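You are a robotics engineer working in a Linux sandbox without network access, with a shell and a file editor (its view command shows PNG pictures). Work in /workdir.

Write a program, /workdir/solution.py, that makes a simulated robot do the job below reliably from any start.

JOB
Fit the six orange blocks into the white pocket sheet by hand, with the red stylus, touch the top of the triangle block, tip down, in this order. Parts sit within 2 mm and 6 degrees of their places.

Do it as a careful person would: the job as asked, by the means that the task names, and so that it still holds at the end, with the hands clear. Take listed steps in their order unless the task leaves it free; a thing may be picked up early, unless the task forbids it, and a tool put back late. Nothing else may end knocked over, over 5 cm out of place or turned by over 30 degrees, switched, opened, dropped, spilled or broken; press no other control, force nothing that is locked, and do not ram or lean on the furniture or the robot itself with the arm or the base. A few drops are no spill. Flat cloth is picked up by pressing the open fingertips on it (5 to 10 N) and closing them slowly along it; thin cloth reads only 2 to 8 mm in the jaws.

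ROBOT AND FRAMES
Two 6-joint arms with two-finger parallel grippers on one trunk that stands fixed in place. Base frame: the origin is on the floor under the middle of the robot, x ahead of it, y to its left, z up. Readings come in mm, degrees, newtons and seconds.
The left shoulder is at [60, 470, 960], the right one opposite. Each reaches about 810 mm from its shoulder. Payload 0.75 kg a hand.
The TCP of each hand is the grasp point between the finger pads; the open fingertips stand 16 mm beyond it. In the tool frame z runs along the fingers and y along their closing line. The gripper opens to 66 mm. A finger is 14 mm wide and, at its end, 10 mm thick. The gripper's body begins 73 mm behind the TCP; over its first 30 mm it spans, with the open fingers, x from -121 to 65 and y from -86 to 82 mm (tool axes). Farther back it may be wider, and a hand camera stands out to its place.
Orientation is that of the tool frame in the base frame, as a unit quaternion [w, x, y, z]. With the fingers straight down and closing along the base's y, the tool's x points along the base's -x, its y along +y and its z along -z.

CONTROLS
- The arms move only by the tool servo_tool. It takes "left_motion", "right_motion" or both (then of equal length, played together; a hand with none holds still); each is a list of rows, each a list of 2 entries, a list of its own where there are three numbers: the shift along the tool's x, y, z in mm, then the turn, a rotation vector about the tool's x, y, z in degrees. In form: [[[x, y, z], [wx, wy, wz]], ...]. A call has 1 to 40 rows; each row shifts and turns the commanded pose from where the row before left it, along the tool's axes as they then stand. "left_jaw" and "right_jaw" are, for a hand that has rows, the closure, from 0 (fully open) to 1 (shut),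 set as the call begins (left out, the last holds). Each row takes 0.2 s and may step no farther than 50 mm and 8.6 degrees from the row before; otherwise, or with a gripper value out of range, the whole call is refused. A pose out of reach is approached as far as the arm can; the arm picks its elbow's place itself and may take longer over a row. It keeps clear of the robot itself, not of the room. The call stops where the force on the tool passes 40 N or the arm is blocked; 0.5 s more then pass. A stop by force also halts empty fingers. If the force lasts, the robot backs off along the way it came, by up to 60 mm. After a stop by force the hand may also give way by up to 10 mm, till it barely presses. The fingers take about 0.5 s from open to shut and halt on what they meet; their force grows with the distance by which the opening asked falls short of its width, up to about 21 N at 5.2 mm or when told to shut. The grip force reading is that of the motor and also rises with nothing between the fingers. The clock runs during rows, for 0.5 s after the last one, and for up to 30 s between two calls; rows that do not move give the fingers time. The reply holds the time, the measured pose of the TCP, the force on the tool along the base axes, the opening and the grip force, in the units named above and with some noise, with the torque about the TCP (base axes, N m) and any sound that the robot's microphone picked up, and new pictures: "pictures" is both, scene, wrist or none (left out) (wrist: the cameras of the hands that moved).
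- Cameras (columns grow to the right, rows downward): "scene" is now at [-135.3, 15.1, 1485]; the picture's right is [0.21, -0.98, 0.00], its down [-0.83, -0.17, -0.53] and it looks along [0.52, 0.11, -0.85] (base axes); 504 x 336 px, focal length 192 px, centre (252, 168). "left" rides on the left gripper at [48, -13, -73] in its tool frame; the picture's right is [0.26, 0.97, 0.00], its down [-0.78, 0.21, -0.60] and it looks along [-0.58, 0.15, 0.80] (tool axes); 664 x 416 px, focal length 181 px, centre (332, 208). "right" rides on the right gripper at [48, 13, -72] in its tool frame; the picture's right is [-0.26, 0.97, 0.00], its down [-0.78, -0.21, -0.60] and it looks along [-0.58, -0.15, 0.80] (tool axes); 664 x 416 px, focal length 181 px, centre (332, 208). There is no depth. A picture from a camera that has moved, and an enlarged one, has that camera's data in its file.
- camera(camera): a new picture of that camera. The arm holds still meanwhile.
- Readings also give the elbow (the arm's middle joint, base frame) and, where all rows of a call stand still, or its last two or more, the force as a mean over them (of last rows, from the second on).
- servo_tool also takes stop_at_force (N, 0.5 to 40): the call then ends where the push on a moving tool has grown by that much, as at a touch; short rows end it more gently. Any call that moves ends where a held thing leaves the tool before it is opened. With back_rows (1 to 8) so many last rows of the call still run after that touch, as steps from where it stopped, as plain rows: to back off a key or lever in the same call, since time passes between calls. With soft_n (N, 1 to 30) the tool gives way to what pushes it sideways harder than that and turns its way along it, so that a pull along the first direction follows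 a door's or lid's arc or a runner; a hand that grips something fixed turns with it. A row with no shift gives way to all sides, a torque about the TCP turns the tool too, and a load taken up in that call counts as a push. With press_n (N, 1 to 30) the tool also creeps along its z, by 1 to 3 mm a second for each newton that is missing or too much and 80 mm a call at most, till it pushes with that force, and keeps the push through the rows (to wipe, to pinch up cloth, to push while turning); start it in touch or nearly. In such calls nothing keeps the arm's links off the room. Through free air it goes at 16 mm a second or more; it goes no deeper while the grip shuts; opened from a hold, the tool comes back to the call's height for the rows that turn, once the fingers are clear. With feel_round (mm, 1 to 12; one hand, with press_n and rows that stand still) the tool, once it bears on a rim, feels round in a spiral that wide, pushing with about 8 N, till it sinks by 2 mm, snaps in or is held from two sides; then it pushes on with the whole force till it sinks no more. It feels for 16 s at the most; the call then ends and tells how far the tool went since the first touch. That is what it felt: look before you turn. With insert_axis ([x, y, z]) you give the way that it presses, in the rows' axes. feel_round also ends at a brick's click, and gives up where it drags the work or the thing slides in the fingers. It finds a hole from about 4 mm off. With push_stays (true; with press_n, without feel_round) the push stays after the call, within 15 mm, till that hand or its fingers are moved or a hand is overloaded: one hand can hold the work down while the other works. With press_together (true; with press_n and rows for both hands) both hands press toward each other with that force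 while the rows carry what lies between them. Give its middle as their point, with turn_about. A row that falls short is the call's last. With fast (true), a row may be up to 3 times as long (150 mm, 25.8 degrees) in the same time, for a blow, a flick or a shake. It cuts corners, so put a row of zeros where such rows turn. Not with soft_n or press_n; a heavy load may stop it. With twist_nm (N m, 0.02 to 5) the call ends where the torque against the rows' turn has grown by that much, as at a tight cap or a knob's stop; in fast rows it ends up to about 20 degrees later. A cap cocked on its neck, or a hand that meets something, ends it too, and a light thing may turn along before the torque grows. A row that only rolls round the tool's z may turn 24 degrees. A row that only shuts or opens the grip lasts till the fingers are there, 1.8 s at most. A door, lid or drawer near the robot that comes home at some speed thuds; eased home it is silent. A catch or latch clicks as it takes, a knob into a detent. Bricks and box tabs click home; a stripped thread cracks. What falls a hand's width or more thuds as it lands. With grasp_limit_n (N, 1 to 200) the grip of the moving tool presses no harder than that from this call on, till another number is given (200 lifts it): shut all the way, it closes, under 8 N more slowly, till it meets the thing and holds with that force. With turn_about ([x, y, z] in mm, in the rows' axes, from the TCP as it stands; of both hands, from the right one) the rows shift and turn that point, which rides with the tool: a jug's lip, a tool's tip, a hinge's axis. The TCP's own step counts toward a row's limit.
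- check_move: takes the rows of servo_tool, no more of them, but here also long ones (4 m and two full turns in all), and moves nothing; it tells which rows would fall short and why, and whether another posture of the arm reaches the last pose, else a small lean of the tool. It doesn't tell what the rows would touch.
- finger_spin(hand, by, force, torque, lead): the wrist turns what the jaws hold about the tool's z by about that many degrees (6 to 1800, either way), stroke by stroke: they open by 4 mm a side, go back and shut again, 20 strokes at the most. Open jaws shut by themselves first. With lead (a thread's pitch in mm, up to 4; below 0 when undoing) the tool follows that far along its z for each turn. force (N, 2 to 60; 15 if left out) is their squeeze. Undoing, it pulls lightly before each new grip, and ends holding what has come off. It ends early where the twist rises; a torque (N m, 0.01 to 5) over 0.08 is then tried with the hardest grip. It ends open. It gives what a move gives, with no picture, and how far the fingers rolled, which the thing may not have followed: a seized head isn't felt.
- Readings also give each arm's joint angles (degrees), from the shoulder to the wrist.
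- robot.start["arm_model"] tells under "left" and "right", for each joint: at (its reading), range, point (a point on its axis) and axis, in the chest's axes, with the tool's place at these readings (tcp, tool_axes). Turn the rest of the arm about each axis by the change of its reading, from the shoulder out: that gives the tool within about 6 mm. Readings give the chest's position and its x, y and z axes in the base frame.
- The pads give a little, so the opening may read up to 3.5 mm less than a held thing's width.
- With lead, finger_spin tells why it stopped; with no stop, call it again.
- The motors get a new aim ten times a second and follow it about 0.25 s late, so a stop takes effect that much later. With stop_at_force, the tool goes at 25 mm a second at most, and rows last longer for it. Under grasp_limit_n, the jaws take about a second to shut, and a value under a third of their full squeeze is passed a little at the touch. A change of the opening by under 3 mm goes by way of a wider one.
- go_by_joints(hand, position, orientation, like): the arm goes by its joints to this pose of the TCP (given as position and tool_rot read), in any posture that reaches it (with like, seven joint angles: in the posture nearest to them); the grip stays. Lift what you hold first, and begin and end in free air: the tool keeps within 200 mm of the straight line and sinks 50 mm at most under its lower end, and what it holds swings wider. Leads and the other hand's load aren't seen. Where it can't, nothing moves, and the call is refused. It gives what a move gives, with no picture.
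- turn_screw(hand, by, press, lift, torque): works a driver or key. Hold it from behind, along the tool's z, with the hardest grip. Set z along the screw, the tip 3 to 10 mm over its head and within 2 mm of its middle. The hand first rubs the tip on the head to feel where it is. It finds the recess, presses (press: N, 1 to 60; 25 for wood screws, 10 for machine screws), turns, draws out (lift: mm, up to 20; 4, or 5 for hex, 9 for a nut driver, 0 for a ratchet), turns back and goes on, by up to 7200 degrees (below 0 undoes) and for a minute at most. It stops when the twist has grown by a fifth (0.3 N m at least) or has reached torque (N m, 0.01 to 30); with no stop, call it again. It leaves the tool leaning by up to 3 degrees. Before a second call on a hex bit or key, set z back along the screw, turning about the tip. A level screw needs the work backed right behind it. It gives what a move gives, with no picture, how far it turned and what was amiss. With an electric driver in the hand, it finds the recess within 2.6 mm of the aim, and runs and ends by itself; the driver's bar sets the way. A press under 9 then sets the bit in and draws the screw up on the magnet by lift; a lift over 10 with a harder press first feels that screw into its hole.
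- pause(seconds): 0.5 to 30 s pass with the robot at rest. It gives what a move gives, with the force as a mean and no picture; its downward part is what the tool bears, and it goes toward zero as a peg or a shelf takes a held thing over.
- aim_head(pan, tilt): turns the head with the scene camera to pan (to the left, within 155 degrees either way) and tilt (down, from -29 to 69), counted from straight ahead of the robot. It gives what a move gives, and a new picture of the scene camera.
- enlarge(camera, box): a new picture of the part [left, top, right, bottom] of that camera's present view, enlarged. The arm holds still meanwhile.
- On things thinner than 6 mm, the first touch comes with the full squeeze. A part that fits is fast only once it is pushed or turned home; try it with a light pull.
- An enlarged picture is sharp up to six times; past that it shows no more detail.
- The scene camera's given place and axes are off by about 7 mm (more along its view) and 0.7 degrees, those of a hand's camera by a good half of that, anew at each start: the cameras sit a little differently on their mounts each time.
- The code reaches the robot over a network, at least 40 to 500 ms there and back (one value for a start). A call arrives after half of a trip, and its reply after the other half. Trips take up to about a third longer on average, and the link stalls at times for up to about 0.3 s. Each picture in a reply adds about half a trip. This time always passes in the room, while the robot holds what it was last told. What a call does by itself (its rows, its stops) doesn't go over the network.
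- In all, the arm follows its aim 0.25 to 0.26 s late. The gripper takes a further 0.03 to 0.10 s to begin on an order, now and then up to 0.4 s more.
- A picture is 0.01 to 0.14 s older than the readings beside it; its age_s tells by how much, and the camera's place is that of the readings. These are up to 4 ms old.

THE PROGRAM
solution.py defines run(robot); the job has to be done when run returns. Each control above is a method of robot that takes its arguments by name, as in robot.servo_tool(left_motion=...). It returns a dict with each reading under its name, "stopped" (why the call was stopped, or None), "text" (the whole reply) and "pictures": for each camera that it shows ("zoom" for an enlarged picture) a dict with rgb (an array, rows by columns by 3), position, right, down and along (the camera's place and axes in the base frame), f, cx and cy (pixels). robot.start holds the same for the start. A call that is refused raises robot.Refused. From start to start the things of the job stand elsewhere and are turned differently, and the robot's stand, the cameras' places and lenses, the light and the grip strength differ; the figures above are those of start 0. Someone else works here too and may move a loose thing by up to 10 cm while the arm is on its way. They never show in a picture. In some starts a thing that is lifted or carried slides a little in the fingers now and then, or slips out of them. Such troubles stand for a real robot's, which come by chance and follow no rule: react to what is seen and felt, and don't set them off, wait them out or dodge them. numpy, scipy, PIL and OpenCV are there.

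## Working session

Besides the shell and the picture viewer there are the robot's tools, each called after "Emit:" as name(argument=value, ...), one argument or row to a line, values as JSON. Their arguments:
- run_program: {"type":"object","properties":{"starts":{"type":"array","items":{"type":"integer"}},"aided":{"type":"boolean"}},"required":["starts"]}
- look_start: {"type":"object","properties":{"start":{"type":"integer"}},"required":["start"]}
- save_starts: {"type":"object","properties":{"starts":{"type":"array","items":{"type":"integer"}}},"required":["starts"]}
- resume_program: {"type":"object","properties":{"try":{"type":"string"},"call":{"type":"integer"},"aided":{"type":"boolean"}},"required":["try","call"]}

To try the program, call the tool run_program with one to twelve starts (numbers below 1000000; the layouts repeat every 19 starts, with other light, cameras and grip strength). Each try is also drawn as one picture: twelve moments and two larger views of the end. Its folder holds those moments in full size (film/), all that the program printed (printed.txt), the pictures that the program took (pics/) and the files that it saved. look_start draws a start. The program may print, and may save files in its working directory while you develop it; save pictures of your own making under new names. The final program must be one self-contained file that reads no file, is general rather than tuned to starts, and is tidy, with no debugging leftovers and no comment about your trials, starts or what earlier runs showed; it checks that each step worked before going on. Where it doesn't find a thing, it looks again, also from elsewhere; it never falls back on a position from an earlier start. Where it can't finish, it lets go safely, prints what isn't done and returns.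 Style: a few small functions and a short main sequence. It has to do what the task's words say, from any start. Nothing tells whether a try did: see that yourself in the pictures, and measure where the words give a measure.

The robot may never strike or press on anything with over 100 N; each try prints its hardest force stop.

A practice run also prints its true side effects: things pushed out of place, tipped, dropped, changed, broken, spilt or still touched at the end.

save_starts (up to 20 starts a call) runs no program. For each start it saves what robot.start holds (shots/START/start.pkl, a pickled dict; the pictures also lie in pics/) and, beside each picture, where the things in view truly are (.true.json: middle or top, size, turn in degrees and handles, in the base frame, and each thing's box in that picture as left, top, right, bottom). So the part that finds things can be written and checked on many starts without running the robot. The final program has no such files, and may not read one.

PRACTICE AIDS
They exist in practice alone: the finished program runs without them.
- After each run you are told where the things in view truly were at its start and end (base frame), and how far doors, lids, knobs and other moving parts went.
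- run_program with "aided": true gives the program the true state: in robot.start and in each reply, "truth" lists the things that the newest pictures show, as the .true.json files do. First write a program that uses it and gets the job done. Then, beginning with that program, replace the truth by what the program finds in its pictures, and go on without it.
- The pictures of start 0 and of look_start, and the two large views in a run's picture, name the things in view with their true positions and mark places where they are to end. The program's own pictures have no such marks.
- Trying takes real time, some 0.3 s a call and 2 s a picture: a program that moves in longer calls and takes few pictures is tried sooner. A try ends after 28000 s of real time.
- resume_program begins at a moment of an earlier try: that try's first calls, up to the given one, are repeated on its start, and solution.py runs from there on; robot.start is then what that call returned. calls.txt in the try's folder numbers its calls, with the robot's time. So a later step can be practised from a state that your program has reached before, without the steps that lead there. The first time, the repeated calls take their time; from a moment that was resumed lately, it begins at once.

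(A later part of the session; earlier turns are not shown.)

View /workdir/tmp/all_scene.png

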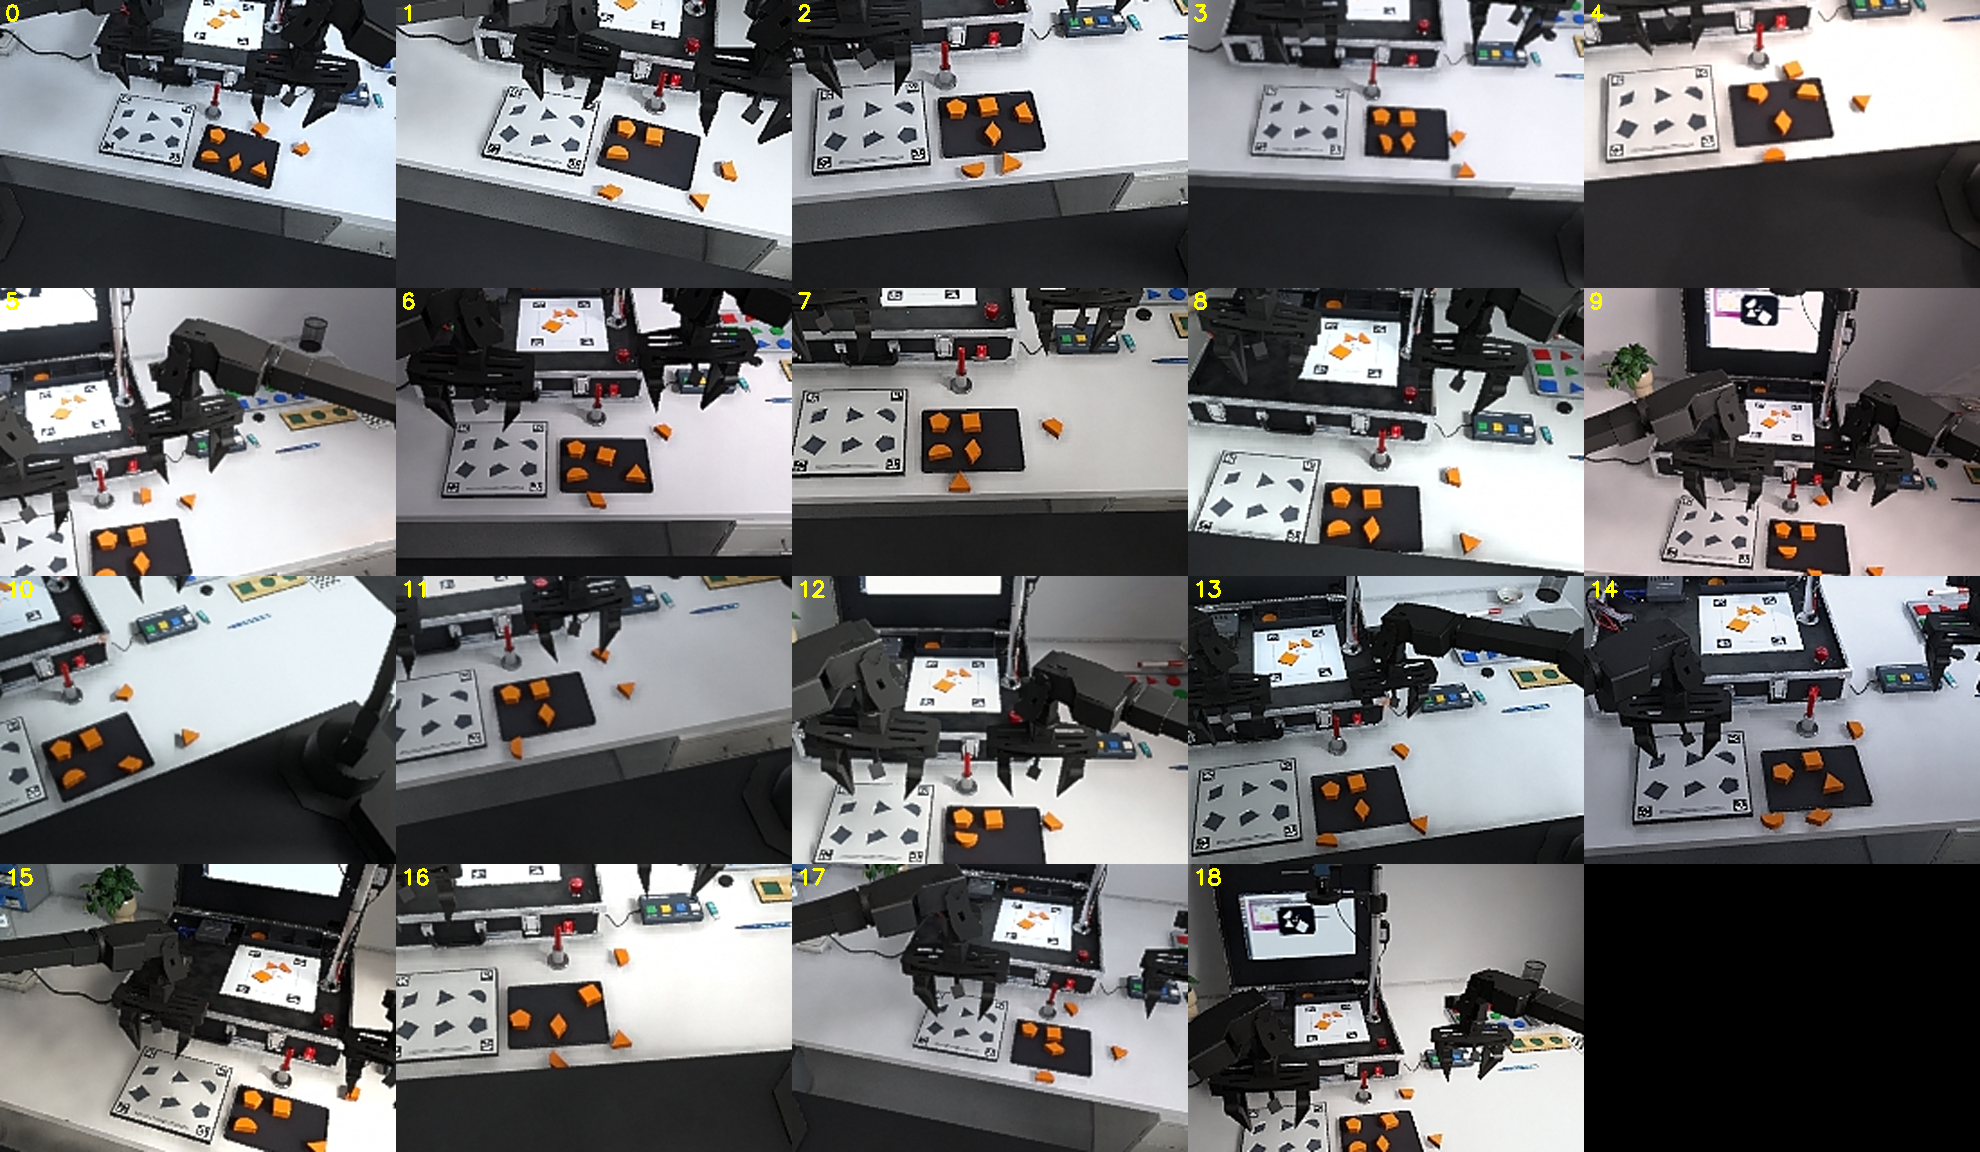

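View /workdir/tmp/all_left.png

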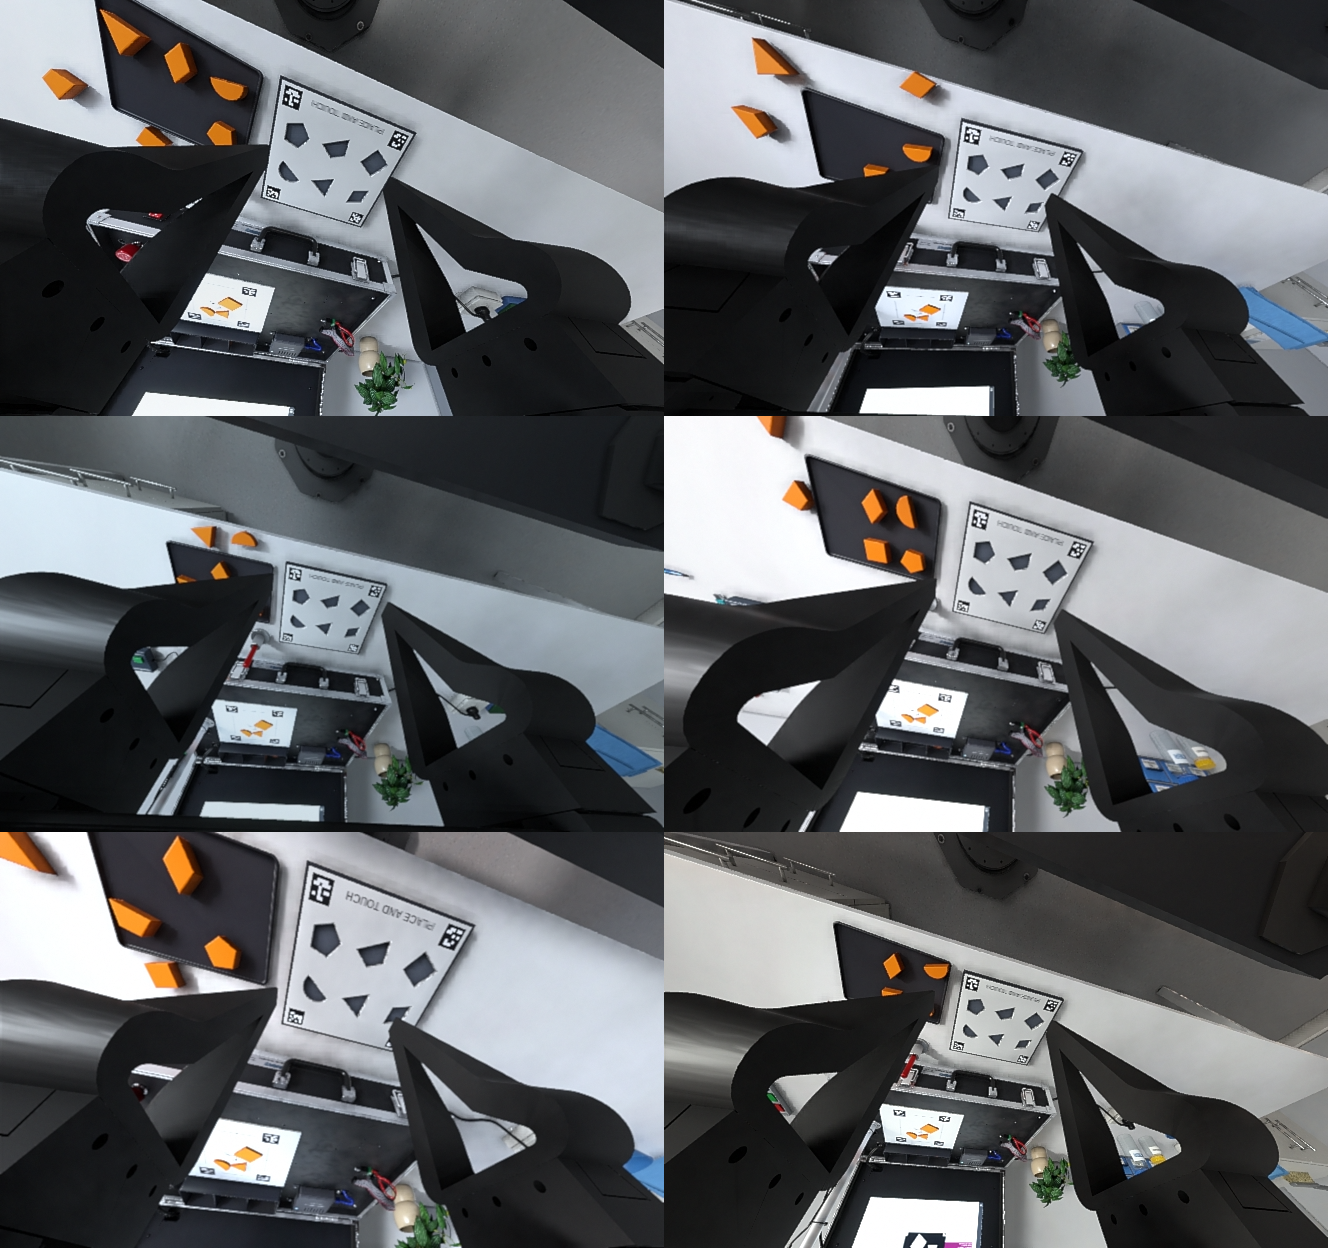

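```bash
cd /workdir; cat > solution.py <<'EOF'
import numpy as np, os, pickle
from scipy.spatial.transform import Rotation as Rot
def show(r):
    print(r['text'])
    for k,v in r['pictures'].items(): print(k,{a:(b if a!='rgb' else b.shape) for a,b in v.items()})
def run(robot):
    print(os.getcwd(), os.listdir('.'), os.path.exists('/workdir/solution.py'))
    print(robot.start.get('truth'))
    r=robot.enlarge(camera='scene',box=[205,110,289,166]); show(r)
    r=robot.enlarge(camera='scene',box=[260,115,344,180]); show(r)
    r=robot.enlarge(camera='scene',box=[200,50,284,130]); show(r)
    r=robot.enlarge(camera='scene',box=[300,60,384,140]); show(r)
    r=robot.enlarge(camera='left',box=[255,70,425,230]); show(r)
    r=robot.enlarge(camera='left',box=[0,0,664,416]); show(r)
    r=robot.servo_tool(left_motion=[[[0,0,20],[0,0,0]]]*4,pictures='wrist'); show(r)
    r=robot.servo_tool(left_motion=[[[0,0,0],[0,0,0]]]*3); show(r)
    r=robot.servo_tool(left_motion=[[[0,0,0],[0,0,0]]]*3); show(r)
    r=robot.enlarge(camera='left',box=[200,0,500,200]); show(r)
    r=robot.check_move(left_motion=[[[0,-300,0],[0,0,0]]]); print(r)
    r=robot.check_move(left_motion=[[[0,-10,0],[0,0,0]]]); print(r)
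    r=robot.aim_head(pan=0,tilt=55); show(r)
    r=robot.camera(camera='right'); show(r)
EOF
```

```text
(no output)
```

Emit:
run_program(
  starts=[0],
  aided=true,
)

```text
start 0: the program ran to its end; ended at 10 s after 14 calls; force stops 0; side effects: none; picture: runs/003_start0/film.png
truly, at the start (base frame, mm): square block middle [512.0, -98.0, 759.0], turned -34.0 degrees; triangle block middle [382.0, -107.0, 763.0], turned -105.0 degrees; semicircle block middle [393.0, 22.0, 763.0], turned -85.0 degrees; pentagon block middle [463.0, 13.0, 763.0], turned -102.0 degrees; diamond block middle [384.0, -42.0, 763.0], turned -13.0 degrees; trapezoid block middle [466.0, -209.0, 759.0], turned 134.0 degrees; red stylus middle [547.0, 34.0, 808.0], turned -83.0 degrees; pocket sheet middle [455.0, 195.0, 756.0], turned -90.0 degrees; carrying handle middle [619.0, 165.0, 789.0], turned to -0.0 degrees (shut 0.0, open 90.0); stylus stand middle [547.0, 34.0, 772.0], turned -83.0 degrees; block tray middle [418.0, -46.0, 754.0], turned -97.0 degrees; left latch lever middle [621.0, 325.0, 822.0], turned to -0.0 degrees (shut 0.0, open 110.0); left latch loop middle [621.0, 325.0, 809.0], turned to 0.0 degrees (shut 0.0, open 170.0); right latch lever middle [621.0, 5.0, 822.0], turned to -0.0 degrees (shut 0.0, open 110.0); right latch loop middle [621.0, 5.0, 809.0], turned to 0.0 degrees (shut 0.0, open 170.0); power switch middle [623.0, -73.0, 805.0], turned to 12.0 degrees (shut -12.0, open 12.0)
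truly, at the end (base frame, mm): square block middle [512.0, -98.0, 759.0], turned -34.0 degrees; triangle block middle [382.0, -107.0, 763.0], turned -105.0 degrees; semicircle block middle [393.0, 22.0, 763.0], turned -85.0 degrees; pentagon block middle [463.0, 13.0, 763.0], turned -102.0 degrees; diamond block middle [384.0, -42.0, 763.0], turned -13.0 degrees; trapezoid block middle [466.0, -209.0, 759.0], turned 134.0 degrees; red stylus middle [547.0, 34.0, 808.0], turned -83.0 degrees; pocket sheet middle [455.0, 195.0, 756.0], turned -90.0 degrees; stylus stand middle [547.0, 34.0, 772.0], turned -83.0 degrees; carrying handle middle [619.0, 165.0, 789.0], turned to -0.0 degrees (shut 0.0, open 90.0); block tray middle [418.0, -46.0, 754.0], turned -97.0 degrees; left latch lever middle [621.0, 325.0, 822.0], turned to -0.0 degrees (shut 0.0, open 110.0); left latch loop middle [621.0, 325.0, 809.0], turned to 0.0 degrees (shut 0.0, open 170.0); right latch lever middle [621.0, 5.0, 822.0], turned to -0.0 degrees (shut 0.0, open 110.0); right latch loop middle [621.0, 5.0, 809.0], turned to 0.0 degrees (shut 0.0, open 170.0); power switch middle [623.0, -73.0, 805.0], turned to 12.0 degrees (shut -12.0, open 12.0)
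truly, parts that move: carrying handle turns from 0 (shut) to 90 (open) degrees: -0 at the start, -0 to -0 on the way, -0 at the end; left latch lever turns from 0 (shut) to 110 (open) degrees: -0 at the start, -0 to -0 on the way, -0 at the end; left latch loop turns from 0 (shut) to 170 (open) degrees: 0 at the start, 0 to 0 on the way, 0 at the end; right latch lever turns from 0 (shut) to 110 (open) degrees: -0 at the start, -0 to -0 on the way, -0 at the end; right latch loop turns from 0 (shut) to 170 (open) degrees: 0 at the start, 0 to 0 on the way, 0 at the end; power switch turns from -12 (shut) to 12 (open) degrees: 12 at the start, 12 to 12 on the way, 12 at the end
, 1.0, 0.0], 'pivot': [620.0, 165.0, 823.0], 'now': -0.0, 'shut_open': [0.0, 90.0]}, {'name': 'block tray', 'centre': [418.0, -46.0, 754.0], 'size': [200.0, 150.0, 9.0], 'yaw': -97.0, 'tilt': 0, 'foot_top_z': [750.0, 759.0]}, {'name': 'left latch lever', 'centre': [621.0, 325.0, 822.0], 'handles': [[617.0, 325.0, 807.0]], 'moves': 'turns', 'axis': [0.0, 1.0, 0.0], 'pivot': [621.0, 325.0, 840.0], 'now': -0.0, 'shut_open': [0.0, 110.0]}, {'name': 'left latch loop', 'centre': [621.0, 325.0, 809.0], 'moves': 'turns', 'axis': [0.0, 1.0, 0.0], 'pivot': [621.0, 325.0, 829.0], 'now': 0.0, 'shut_open': [0.0, 170.0]}, {'name': 'right latch lever', 'centre': [621.0, 5.0, 822.0], 'handles': [[617.0, 5.0, 807.0]], 'moves': 'turns', 'axis': [0.0, 1.0, 0.0], 'pivot': [621.0, 5.0, 840.0], 'now': -0.0, 'shut_open': [0.0, 110.0]}, {'name': 'right latch loop', 'centre': [621.0, 5.0, 809.0], 'moves': 'turns', 'axis': [0.0, 1.0, 0.0], 'pivot': [621.0, 5.0, 829.0], 'now': 0.0, 'shut_open': [0.0, 170.0]}, {'name': 'power switch', 'centre': [623.0, -73.0, 805.0], 'handles': [[619.0, -73.0, 805.0]], 'moves': 'turns', 'axis':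 [0.0, 1.0, 0.0], 'pivot': [626.0, -73.0, 804.0], 'now': 12.0, 'shut_open': [-12.0, 12.0]}], 'pictures': {}}
time_s: 9.1
left_position: [378.4, 175.3, 917.4]
left_tool_rot: [-0.005, 0.003, 1.0, 0.003]
left_wrist_force: [0.1, 0.4, 1.4]
left_torque: [0.04, -0.02, 0.01]
left_finger_gap: 66.1
left_grip_force: 0.0
left_joint angles: [42.7, 19.4, 0.0, 91.3, 0.1, 70.0, 42.4]
left_elbow: [173.1, 363.4, 1225.4]
right_position: [276.9, -82.2, 1063.2]
right_tool_rot: [-0.005, -0.003, 1.0, -0.01]
right_wrist_force: [0.4, 0.4, 0.4]
right_torque: [-0.02, 0.03, -0.02]
right_finger_gap: 66.0
right_grip_force: 0.0
right_joint angles: [60.8, 18.3, 0.0, 64.6, 0.0, 98.3, 60.4]
right_elbow: [136.4, -339.0, 1226.4]
chest position: [0.1, 0.1, 960.0]
chest axes: [[1.0, 0.0, 0.0], [0.0, 1.0, 0.0], [0.0, 0.0, 1.0]]
head pan, tilt: [-0.1, 55.1]
scene {'position': array([-1.3030e+02, -1.0000e-01,  1.4887e+03]), 'right': array([-0.0013, -1.    ,  0.    ]), 'down': array([-0.8201,  0.0011, -0.5722]), 'along': array([ 5.722e-01, -7.000e-04, -8.201e-01]), 'f': 192.5, 'cx': 252.0, 'cy': 168.0, 'age_s': 0.02, 'rgb': (336, 504, 3)}
taken
right {'position': array([ 228.9,  -68.8, 1135.1]), 'right': array([ 0.2509,  0.9678, -0.0208]), 'down': array([ 0.7825, -0.1902,  0.5929]), 'along': array([ 0.5699, -0.165 , -0.805 ]), 'f': 181.3, 'cx': 332.0, 'cy': 208.0, 'age_s': 0.037, 'rgb': (416, 664, 3)}
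```

```bash
cd /workdir/runs/003_start0; ls . pics film; cat calls.txt; grep -v -E "^(right_|chest|head|left_elbow|left_torque)" printed.txt | cut -c1-700 | grep -v "^\[{" | head -120
```

```text
.:
calls.txt
film
film.png
pics
printed.txt
solution.py

film:
00_0s.png
01_0s.png
02_6s.png
03_6s.png
04_6s.png
05_6s.png
06_9s.png
07_9s.png
08_9s.png
09_9s.png
10_10s.png
11_10s.png

pics:
000_left.json
000_left.png
000_right.json
000_right.png
000_scene.json
000_scene.png
001_zoom.json
001_zoom.png
002_zoom.json
002_zoom.png
003_zoom.json
003_zoom.png
004_zoom.json
004_zoom.png
005_zoom.json
005_zoom.png
006_zoom.json
006_zoom.png
007_left.json
007_left.png
011_zoom.json
011_zoom.png
014_scene.json
014_scene.png
015_right.json
015_right.png
1 0.2 s enlarge
2 0.6 s enlarge
3 1.1 s enlarge
4 1.4 s enlarge
5 1.9 s enlarge
6 2.3 s enlarge
7 3.9 s servo_tool
8 5.4 s servo_tool
9 6.8 s servo_tool
10 7.1 s enlarge
11 7.5 s check_move
12 7.7 s check_move
13 9.1 s aim_head
14 9.5 s camera
/workdir/runs/003_start0 ['.link', 'solution.py', 'printed.txt', 'pics'] True
6.00 times; it has an f, cx and cy of its own
zoom {'position': array([-135.3,   15.1, 1485. ]), 'right': array([ 0.206 , -0.9786,  0.    ]), 'down': array([-0.8299, -0.1747, -0.5299]), 'along': array([ 0.5186,  0.1092, -0.848 ]), 'f': 1154.8, 'cx': 282.0, 'cy': 348.0, 'age_s': 0.044, 'rgb': (336, 504, 3)}
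5.17 times; it has an f, cx and cy of its own
zoom {'position': array([-135.3,   15.1, 1485. ]), 'right': array([ 0.206 , -0.9786,  0.    ]), 'down': array([-0.8299, -0.1747, -0.5299]), 'along': array([ 0.5186,  0.1092, -0.848 ]), 'f': 994.9, 'cx': -6.5, 'cy': 274.0, 'age_s': 0.02, 'rgb': (336, 504, 3)}
4.20 times; it has an f, cx and cy of its own
zoom {'position': array([-135.3,   15.1, 1485. ]), 'right': array([ 0.206 , -0.9786,  0.    ]), 'down': array([-0.8299, -0.1747, -0.5299]), 'along': array([ 0.5186,  0.1092, -0.848 ]), 'f': 808.4, 'cx': 294.0, 'cy': 495.6, 'age_s': 0.036, 'rgb': (336, 504, 3)}
4.20 times; it has an f, cx and cy of its own
zoom {'position': array([-135.3,   15.1, 1485. ]), 'right': array([ 0.206 , -0.9786,  0.    ]), 'down': array([-0.8299, -0.1747, -0.5299]), 'along': array([ 0.5186,  0.1092, -0.848 ]), 'f': 808.4, 'cx': -126.0, 'cy': 453.6, 'age_s': 0.049, 'rgb': (336, 504, 3)}
2.60 times; it has an f, cx and cy of its own
zoom {'position': array([ 331.5,  162. , 1064.4]), 'right': array([-0.2506,  0.968 ,  0.017 ]), 'down': array([0.7852, 0.1929, 0.5885]), 'along': array([ 0.5664,  0.1608, -0.8084]), 'f': 471.3, 'cx': 311.2, 'cy': 358.8, 'age_s': 0.052, 'rgb': (416, 664, 3)}
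1.00 times; it has an f, cx and cy of its own
zoom {'position': array([ 331.5,  162. , 1064.4]), 'right': array([-0.2505,  0.968 ,  0.017 ]), 'down': array([0.7851, 0.1929, 0.5885]), 'along': array([ 0.5664,  0.1607, -0.8084]), 'f': 181.3, 'cx': 332.0, 'cy': 208.0, 'age_s': 0.041, 'rgb': (416, 664, 3)}
time_s: 3.9
left_position: [378.9, 175.1, 918.6]
left_tool_rot: [-0.004, 0.003, 1.0, 0.003]
left_wrist_force: [-0.1, 0.3, 1.4]
left_finger_gap: 66.1
left_grip_force: 0.1
left_joint angles: [42.7, 19.3, 0.0, 91.2, 0.1, 70.1, 42.4]
left joints allow a turn about the tool's z of: [210.0, -130.0]
left {'position': array([330.6, 162.5, 990.9]), 'right': array([-0.2516,  0.9678,  0.008 ]), 'down': array([0.7812, 0.1982, 0.5919]), 'along': array([ 0.5713,  0.1552, -0.8059]), 'f': 181.3, 'cx': 332.0, 'cy': 208.0, 'age_s': 0.053, 'rgb': (416, 664, 3)}
time_s: 5.4
left_position: [378.7, 175.2, 918.1]
left_tool_rot: [-0.004, 0.003, 1.0, 0.003]
left_wrist_force: [-0.4, -0.7, 1.9]
left_mean force: [0.43, -0.22, 1.18]
left_finger_gap: 66.1
left_grip_force: 0.1
left_joint angles: [42.7, 19.3, 0.0, 91.3, 0.1, 70.0, 42.4]
left joints allow a turn about the tool's z of: [210.0, -130.0]
time_s: 6.8
left_position: [378.6, 175.2, 917.8]
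left_tool_rot: [-0.004, 0.003, 1.0, 0.003]
left_wrist_force: [-0.6, -0.8, 1.3]
left_mean force: [-0.05, -0.1, 1.22]
left_finger_gap: 66.1
left_grip_force: 0.0
left_joint angles: [42.7, 19.3, 0.0, 91.3, 0.1, 70.0, 42.4]
left joints allow a turn about the tool's z of: [210.0, -130.0]
2.08 times; it has an f, cx and cy of its own
zoom {'position': array([330.2, 162.7, 990.4]), 'right': array([-0.2514,  0.9679,  0.0092]), 'down': array([0.7818, 0.1974, 0.5915]), 'along': array([ 0.5707,  0.1558, -0.8063]), 'f': 377.1, 'cx': 294.6, 'cy': 432.6, 'age_s': 0.023, 'rgb': (416, 664, 3)}
{'stopped': None, 'text': 'left hand would fall short: row 1 (row 1: the arm is stretched; short by 106.0 mm and 0.0 degrees; no clear posture reaches the last pose from here)', 'left hand would fall short': 'row 1 (row 1: the arm is stretched; short by 106.0 mm and 0.0 degrees; no clear posture reaches the last pose from here)', 'truth': [{'name': 'square block', 'centre': [512.0, -98.0, 759.0], 'size': [34.0, 34.0, 18.0], 'yaw': -34.0, 'tilt': 0, 'foot_top_z': [750.0, 768.0]}, {'name': 'triangle block', 'centre': [382.0, -107.0, 763.0], 'size': [41.0, 35.0, 18.0], 'yaw': -105.0, 'tilt': 0, 'foot_top_z': [754.0, 772.0]}, {'name': 'semicircle block', 'centre': [393.0, 22.0, 763.0], 'size': [
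{'stopped': None, 'text': 'every row is in reach', 'every row is in reach': '', 'truth': [{'name': 'square block', 'centre': [512.0, -98.0, 759.0], 'size': [34.0, 34.0, 18.0], 'yaw': -34.0, 'tilt': 0, 'foot_top_z': [750.0, 768.0]}, {'name': 'triangle block', 'centre': [382.0, -107.0, 763.0], 'size': [41.0, 35.0, 18.0], 'yaw': -105.0, 'tilt': 0, 'foot_top_z': [754.0, 772.0]}, {'name': 'semicircle block', 'centre': [393.0, 22.0, 763.0], 'size': [44.0, 22.0, 18.0], 'yaw': -85.0, 'tilt': 0, 'foot_top_z': [754.0, 772.0]}, {'name': 'pentagon block', 'centre': [463.0, 13.0, 763.0], 'size': [40.0, 38.0, 18.0], 'yaw': -102.0, 'tilt': 0, 'foot_top_z': [754.0, 772.0]}, {'name': 'diamond block', 'centre
time_s: 9.1
left_position: [378.4, 175.3, 917.4]
left_tool_rot: [-0.005, 0.003, 1.0, 0.003]
left_wrist_force: [0.1, 0.4, 1.4]
left_finger_gap: 66.1
left_grip_force: 0.0
left_joint angles: [42.7, 19.4, 0.0, 91.3, 0.1, 70.0, 42.4]
scene {'position': array([-1.3030e+02, -1.0000e-01,  1.4887e+03]), 'right': array([-0.0013, -1.    ,  0.    ]), 'down': array([-0.8201,  0.0011, -0.5722]), 'along': array([ 5.722e-01, -7.000e-04, -8.201e-01]), 'f': 192.5, 'cx': 252.0, 'cy': 168.0, 'age_s': 0.02, 'rgb': (336, 504, 3)}
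taken
right {'position': array([ 228.9,  -68.8, 1135.1]), 'right': array([ 0.2509,  0.9678, -0.0208]), 'down': array([ 0.7825, -0.1902,  0.5929]), 'along': array([ 0.5699, -0.165 , -0.805 ]), 'f': 181.3, 'cx': 332.0, 'cy': 208.0, 'age_s': 0.037, 'rgb': (416, 664, 3)}
```

```bash
cd /workdir/runs/003_start0; python3 -c "
import cv2,numpy as np
a=[cv2.resize(cv2.imread(f'pics/00{i}_zoom.png'),None,fx=1.5,fy=1.5,interpolation=cv2.INTER_CUBIC) for i in (1,2,3,4)]
cv2.imwrite('/workdir/tmp/a.png',np.vstack([np.hstack(a[:2]),np.hstack(a[2:])]))
a=[cv2.imread('pics/'+n) for n in ('005_zoom.png','011_zoom.png')]
cv2.imwrite('/workdir/tmp/b.png',np.hstack(a))
"
```

```text
(no output)
```

View /workdir/tmp/a.png

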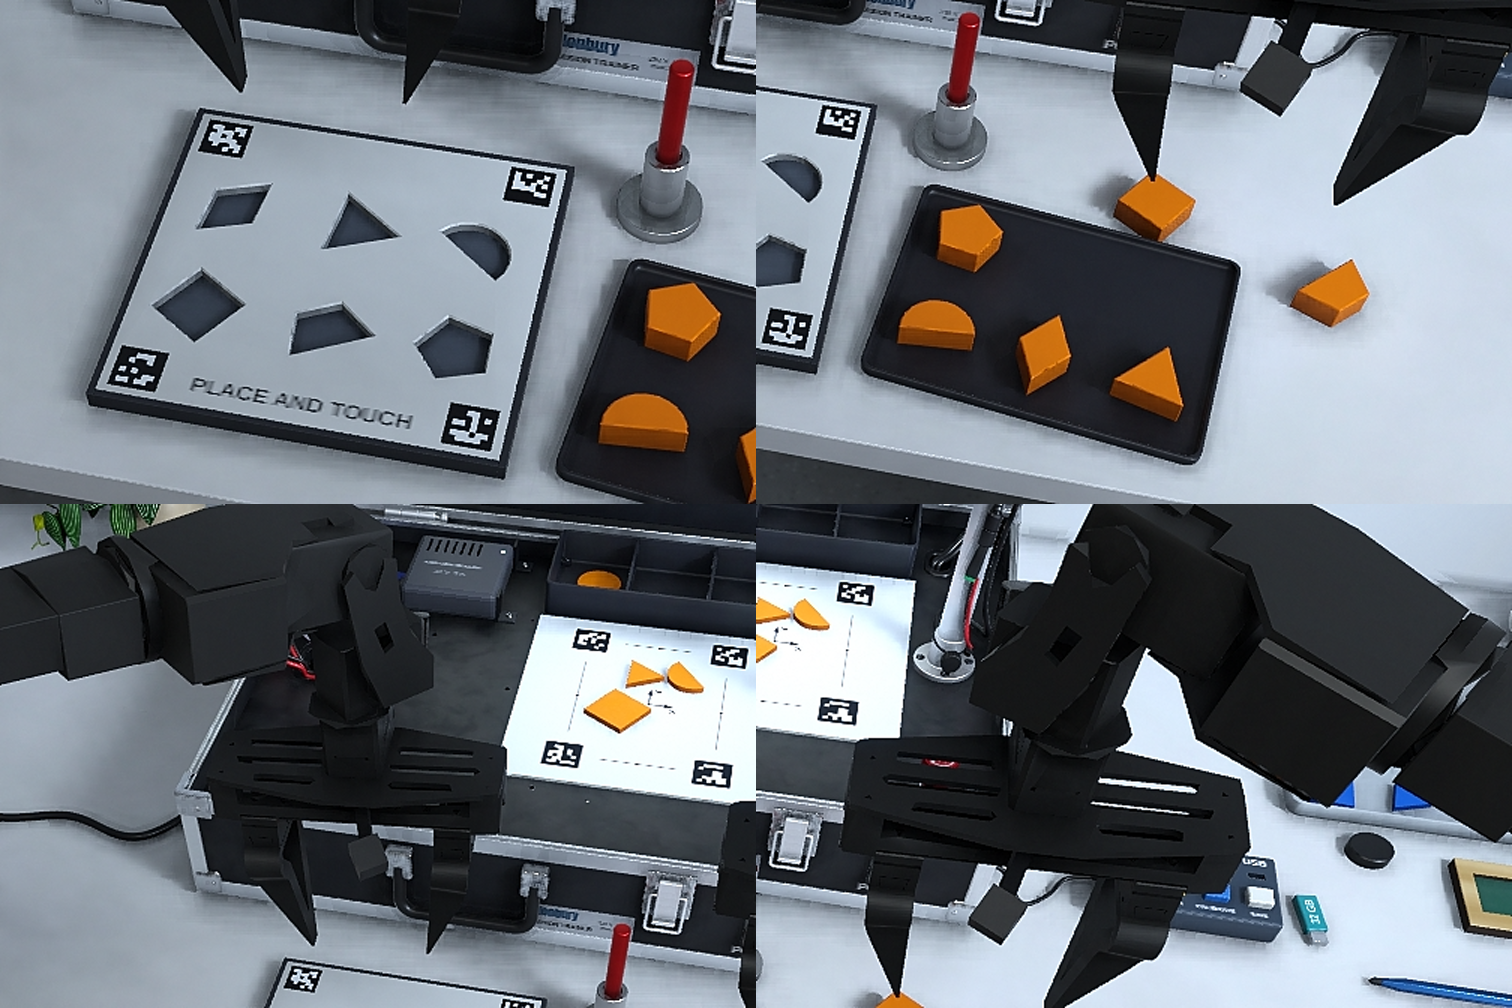

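View /workdir/tmp/b.png

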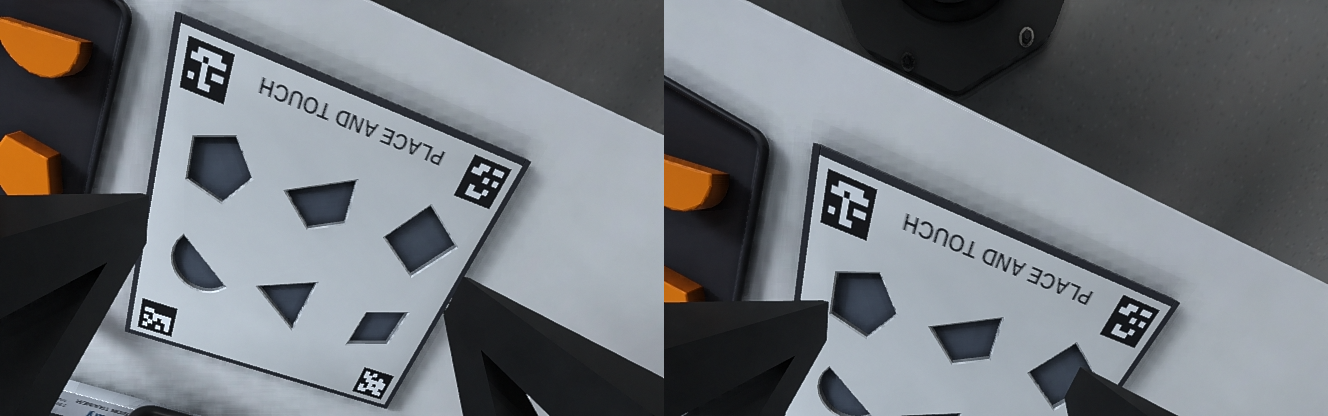

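View /workdir/runs/003_start0/film.png

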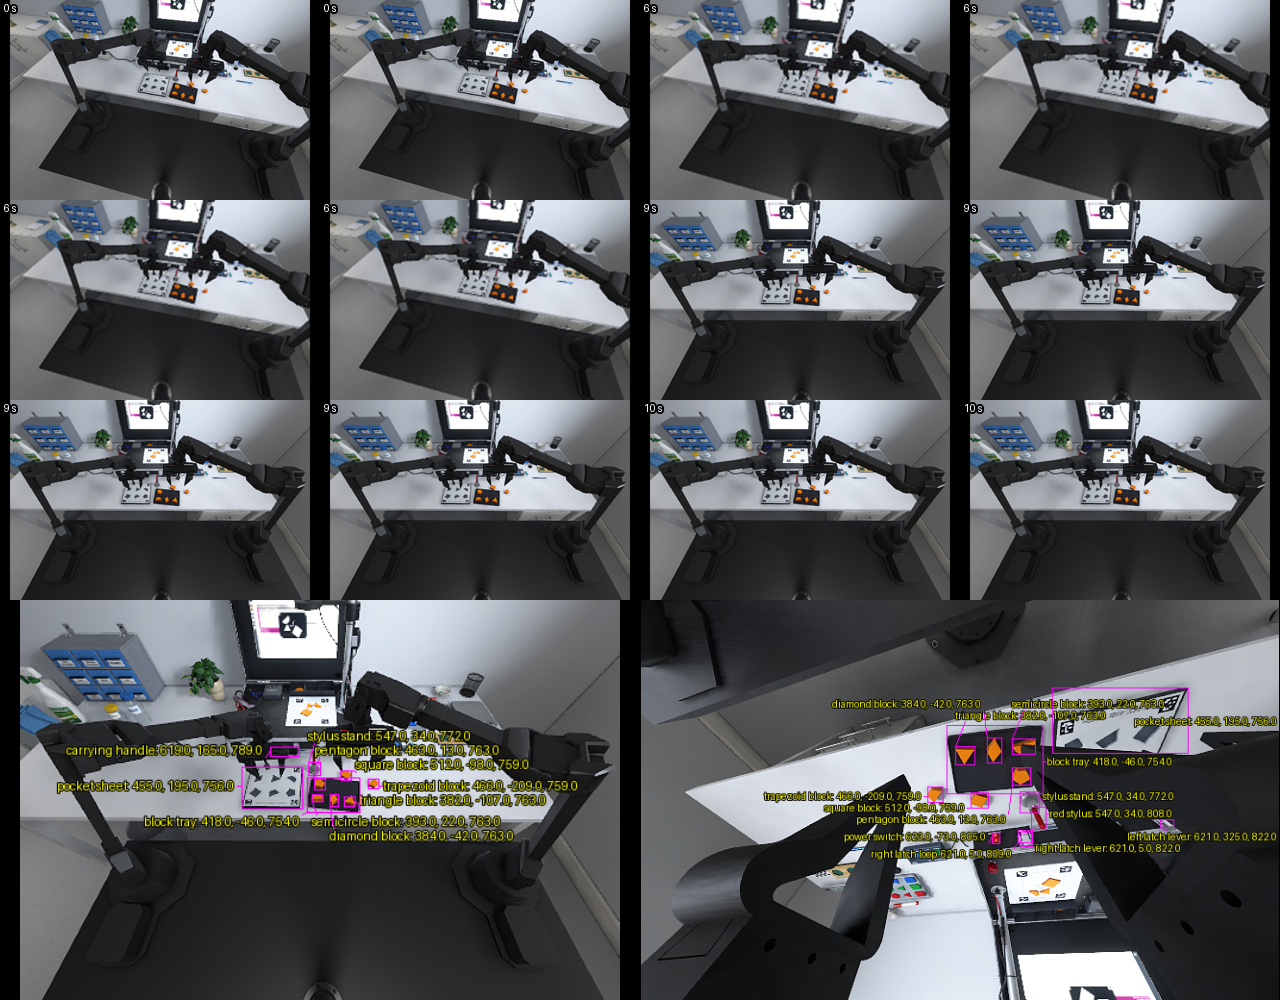

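```bash
cd /workdir
python3 -c "
import cv2,numpy as np
im=cv2.imread('runs/003_start0/pics/005_zoom.png')
im=cv2.resize(im,None,fx=2,fy=2)
for n in dir(cv2.aruco):
    if n.startswith('DICT_'):
        d=cv2.aruco.ArucoDetector(cv2.aruco.getPredefinedDictionary(getattr(cv2.aruco,n)))
        c,i,r=d.detectMarkers(im)
        if i is not None: print(n,i.ravel())
"
mkdir -p dev; cat > dev/base.py <<'EOF'
import numpy as np, pickle
from scipy.spatial.transform import Rotation as Rot
def T_of(p,R):
    T=np.eye(4);T[:3,:3]=R;T[:3,3]=p;return T
def pose_of(r,h):
    q=r[h+'_tool_rot'];return T_of(r[h+'_position'],Rot.from_quat([q[1],q[2],q[3],q[0]]).as_matrix())
DOWN=np.diag([-1.,1,-1])
def tool(p,yaw=0,tilt=0,roll=0):
    return T_of(p,Rot.from_euler('z',yaw,degrees=True).as_matrix()@DOWN@Rot.from_euler('YX',[-tilt,roll],degrees=True).as_matrix())
def rows_between(A,B,mm=30,deg=7,nmin=1):
    d=B[:3,3]-A[:3,3];w=Rot.from_matrix(A[:3,:3].T@B[:3,:3]).as_rotvec()
    n=max(nmin,int(np.ceil(max(np.linalg.norm(d)/mm,np.degrees(np.linalg.norm(w))/deg))))
    out=[]
    for i in range(n):
        R=A[:3,:3]@Rot.from_rotvec(w*i/n).as_matrix()
        out.append([(R.T@d/n).tolist(),np.degrees(w/n).tolist()])
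    return out
class Rec:
    def __init__(s,robot):
        s.r=robot;s.log=[];s.last=robot.start
        s.cmd={h:pose_of(robot.start,h) for h in('left','right')}
    def keep(s,tag,r,**k):
        s.log.append(dict(tag=tag,r=r,cmd={h:v.copy() for h,v in s.cmd.items()},last=s.last,**k))
        if 'left_position' in r:s.last=r
        return r
    def go(s,h,T,tag='',mm=30,deg=7,rest=0,**k):
        rows=rows_between(s.cmd[h],T,mm,deg)+[[[0,0,0],[0,0,0]]]*rest
        s.cmd[h]=T.copy()
        while rows:
            r=s.r.servo_tool(**{h+'_motion':rows[:40]},**k);rows=rows[40:]
        if r['stopped']:print('STOP',r['stopped'])
        return s.keep(tag,r)
    def zoom(s,cam,box,tag=''):
        return s.keep(tag,s.r.enlarge(camera=cam,box=[int(b) for b in box]),cam=cam)
    def save(s):
        pickle.dump(dict(start=s.r.start,log=s.log),open('log.pkl','wb'))
EOF
cat > solution.py <<'EOF'
import sys; sys.path.insert(0,'/workdir/dev')
from base import *
def run(robot):
    R=Rec(robot)
    # top views of the sheet: camera looking straight down
    for k,(p,yaw) in enumerate([((430,200,880),0),((450,195,880),-60)]):
        R.go('left',tool(p,yaw,-25),'top',rest=3,pictures='wrist')
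        cam=R.last['pictures']['left']
        def px(P):
            d=np.array(P)-cam['position'];return 332+181.3*d@cam['right']/(d@cam['along']),208+181.3*d@cam['down']/(d@cam['along'])
        u,v=px((455,195,762))
        R.zoom('left',[u-170,v-125,u+170,v+125],'sheet')
        for dx in(-60,0,60):
            for dy in(-55,55):
                u,v=px((455+dx,195+dy,762))
                R.zoom('left',[u-75,v-47,u+75,v+47],'part')
    R.go('left',tool((440,195,860),0,0),'home',rest=3,pictures='wrist')
    p=np.array((440,195,860.))
    for ax in range(3):
        for d in [2]*6+[-2]*12+[2]*6:
            p[ax]+=d
            R.go('left',tool(p,0,0),'step%d'%ax)
    for yaw in [1,2,3,4,5,4,3,2,1,0,-1,-2,-3,-4]:
        R.go('left',tool(p,yaw,0),'yaw')
    R.save()
EOF
```

```text
DICT_ARUCO_MIP_36H12 [ 57 207]
DICT_ARUCO_MIP_36h12 [ 57 207]
```

Emit:
run_program(
  starts=[0],
)

```text
start 0: the program ran to its end; ended at 99 s after 103 calls; force stops 0; side effects: none; picture: runs/004_start0/film.png
truly, at the start (base frame, mm): square block middle [512.0, -98.0, 759.0], turned -34.0 degrees; triangle block middle [382.0, -107.0, 763.0], turned -105.0 degrees; semicircle block middle [393.0, 22.0, 763.0], turned -85.0 degrees; pentagon block middle [463.0, 13.0, 763.0], turned -102.0 degrees; diamond block middle [384.0, -42.0, 763.0], turned -13.0 degrees; trapezoid block middle [466.0, -209.0, 759.0], turned 134.0 degrees; red stylus middle [547.0, 34.0, 808.0], turned -83.0 degrees; pocket sheet middle [455.0, 195.0, 756.0], turned -90.0 degrees; carrying handle middle [619.0, 165.0, 789.0], turned to -0.0 degrees (shut 0.0, open 90.0); stylus stand middle [547.0, 34.0, 772.0], turned -83.0 degrees; block tray middle [418.0, -46.0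, 754.0], turned -97.0 degrees; left latch lever middle [621.0, 325.0, 822.0], turned to -0.0 degrees (shut 0.0, open 110.0); left latch loop middle [621.0, 325.0, 809.0], turned to 0.0 degrees (shut 0.0, open 170.0); right latch lever middle [621.0, 5.0, 822.0], turned to -0.0 degrees (shut 0.0, open 110.0); right latch loop middle [621.0, 5.0, 809.0], turned to 0.0 degrees (shut 0.0, open 170.0); power switch middle [623.0, -73.0, 805.0], turned to 12.0 degrees (shut -12.0, open 12.0)
truly, at the end (base frame, mm): square block middle [512.0, -98.0, 759.0], turned -34.0 degrees; triangle block middle [382.0, -107.0, 763.0], turned -105.0 degrees; semicircle block middle [393.0, 22.0, 763.0], turned -85.0 degrees; pentagon block middle [463.0, 13.0, 763.0], turned -102.0 degrees; diamond block middle [384.0, -42.0, 763.0], turned -13.0 degrees; trapezoid block middle [466.0, -209.0, 759.0], turned 134.0 degrees; red stylus middle [547.0, 34.0, 808.0], turned -83.0 degrees; pocket sheet middle [455.0, 195.0, 756.0], turned -90.0 degrees; carrying handle middle [619.0, 165.0, 789.0], turned to -0.0 degrees (shut 0.0, open 90.0); stylus stand middle [547.0, 34.0, 772.0], turned -83.0 degrees; left latch lever middle [621.0, 325.0, 822.0], turned to -0.0 degrees (shut 0.0, open 110.0); left latch loop middle [621.0, 325.0, 809.0], turned to 0.0 degrees (shut 0.0, open 170.0); block tray middle [418.0, -46.0, 754.0], turned -97.0 degrees; right latch lever middle [621.0, 5.0, 822.0], turned to -0.0 degrees (shut 0.0, open 110.0); right latch loop middle [621.0, 5.0, 809.0], turned to 0.0 degrees (shut 0.0, open 170.0); power switch middle [623.0, -73.0, 805.0], turned to 12.0 degrees (shut -12.0, open 12.0)
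truly, parts that move: carrying handle turns from 0 (shut) to 90 (open) degrees: -0 at the start, -0 to -0 on the way, -0 at the end; left latch lever turns from 0 (shut) to 110 (open) degrees: -0 at the start, -0 to -0 on the way, -0 at the end; left latch loop turns from 0 (shut) to 170 (open) degrees: 0 at the start, 0 to 0 on the way, 0 at the end; right latch lever turns from 0 (shut) to 110 (open) degrees: -0 at the start, -0 to -0 on the way, -0 at the end; right latch loop turns from 0 (shut) to 170 (open) degrees: 0 at the start, 0 to 0 on the way, 0 at the end; power switch turns from -12 (shut) to 12 (open) degrees: 12 at the start, 12 to 12 on the way, 12 at the end
```

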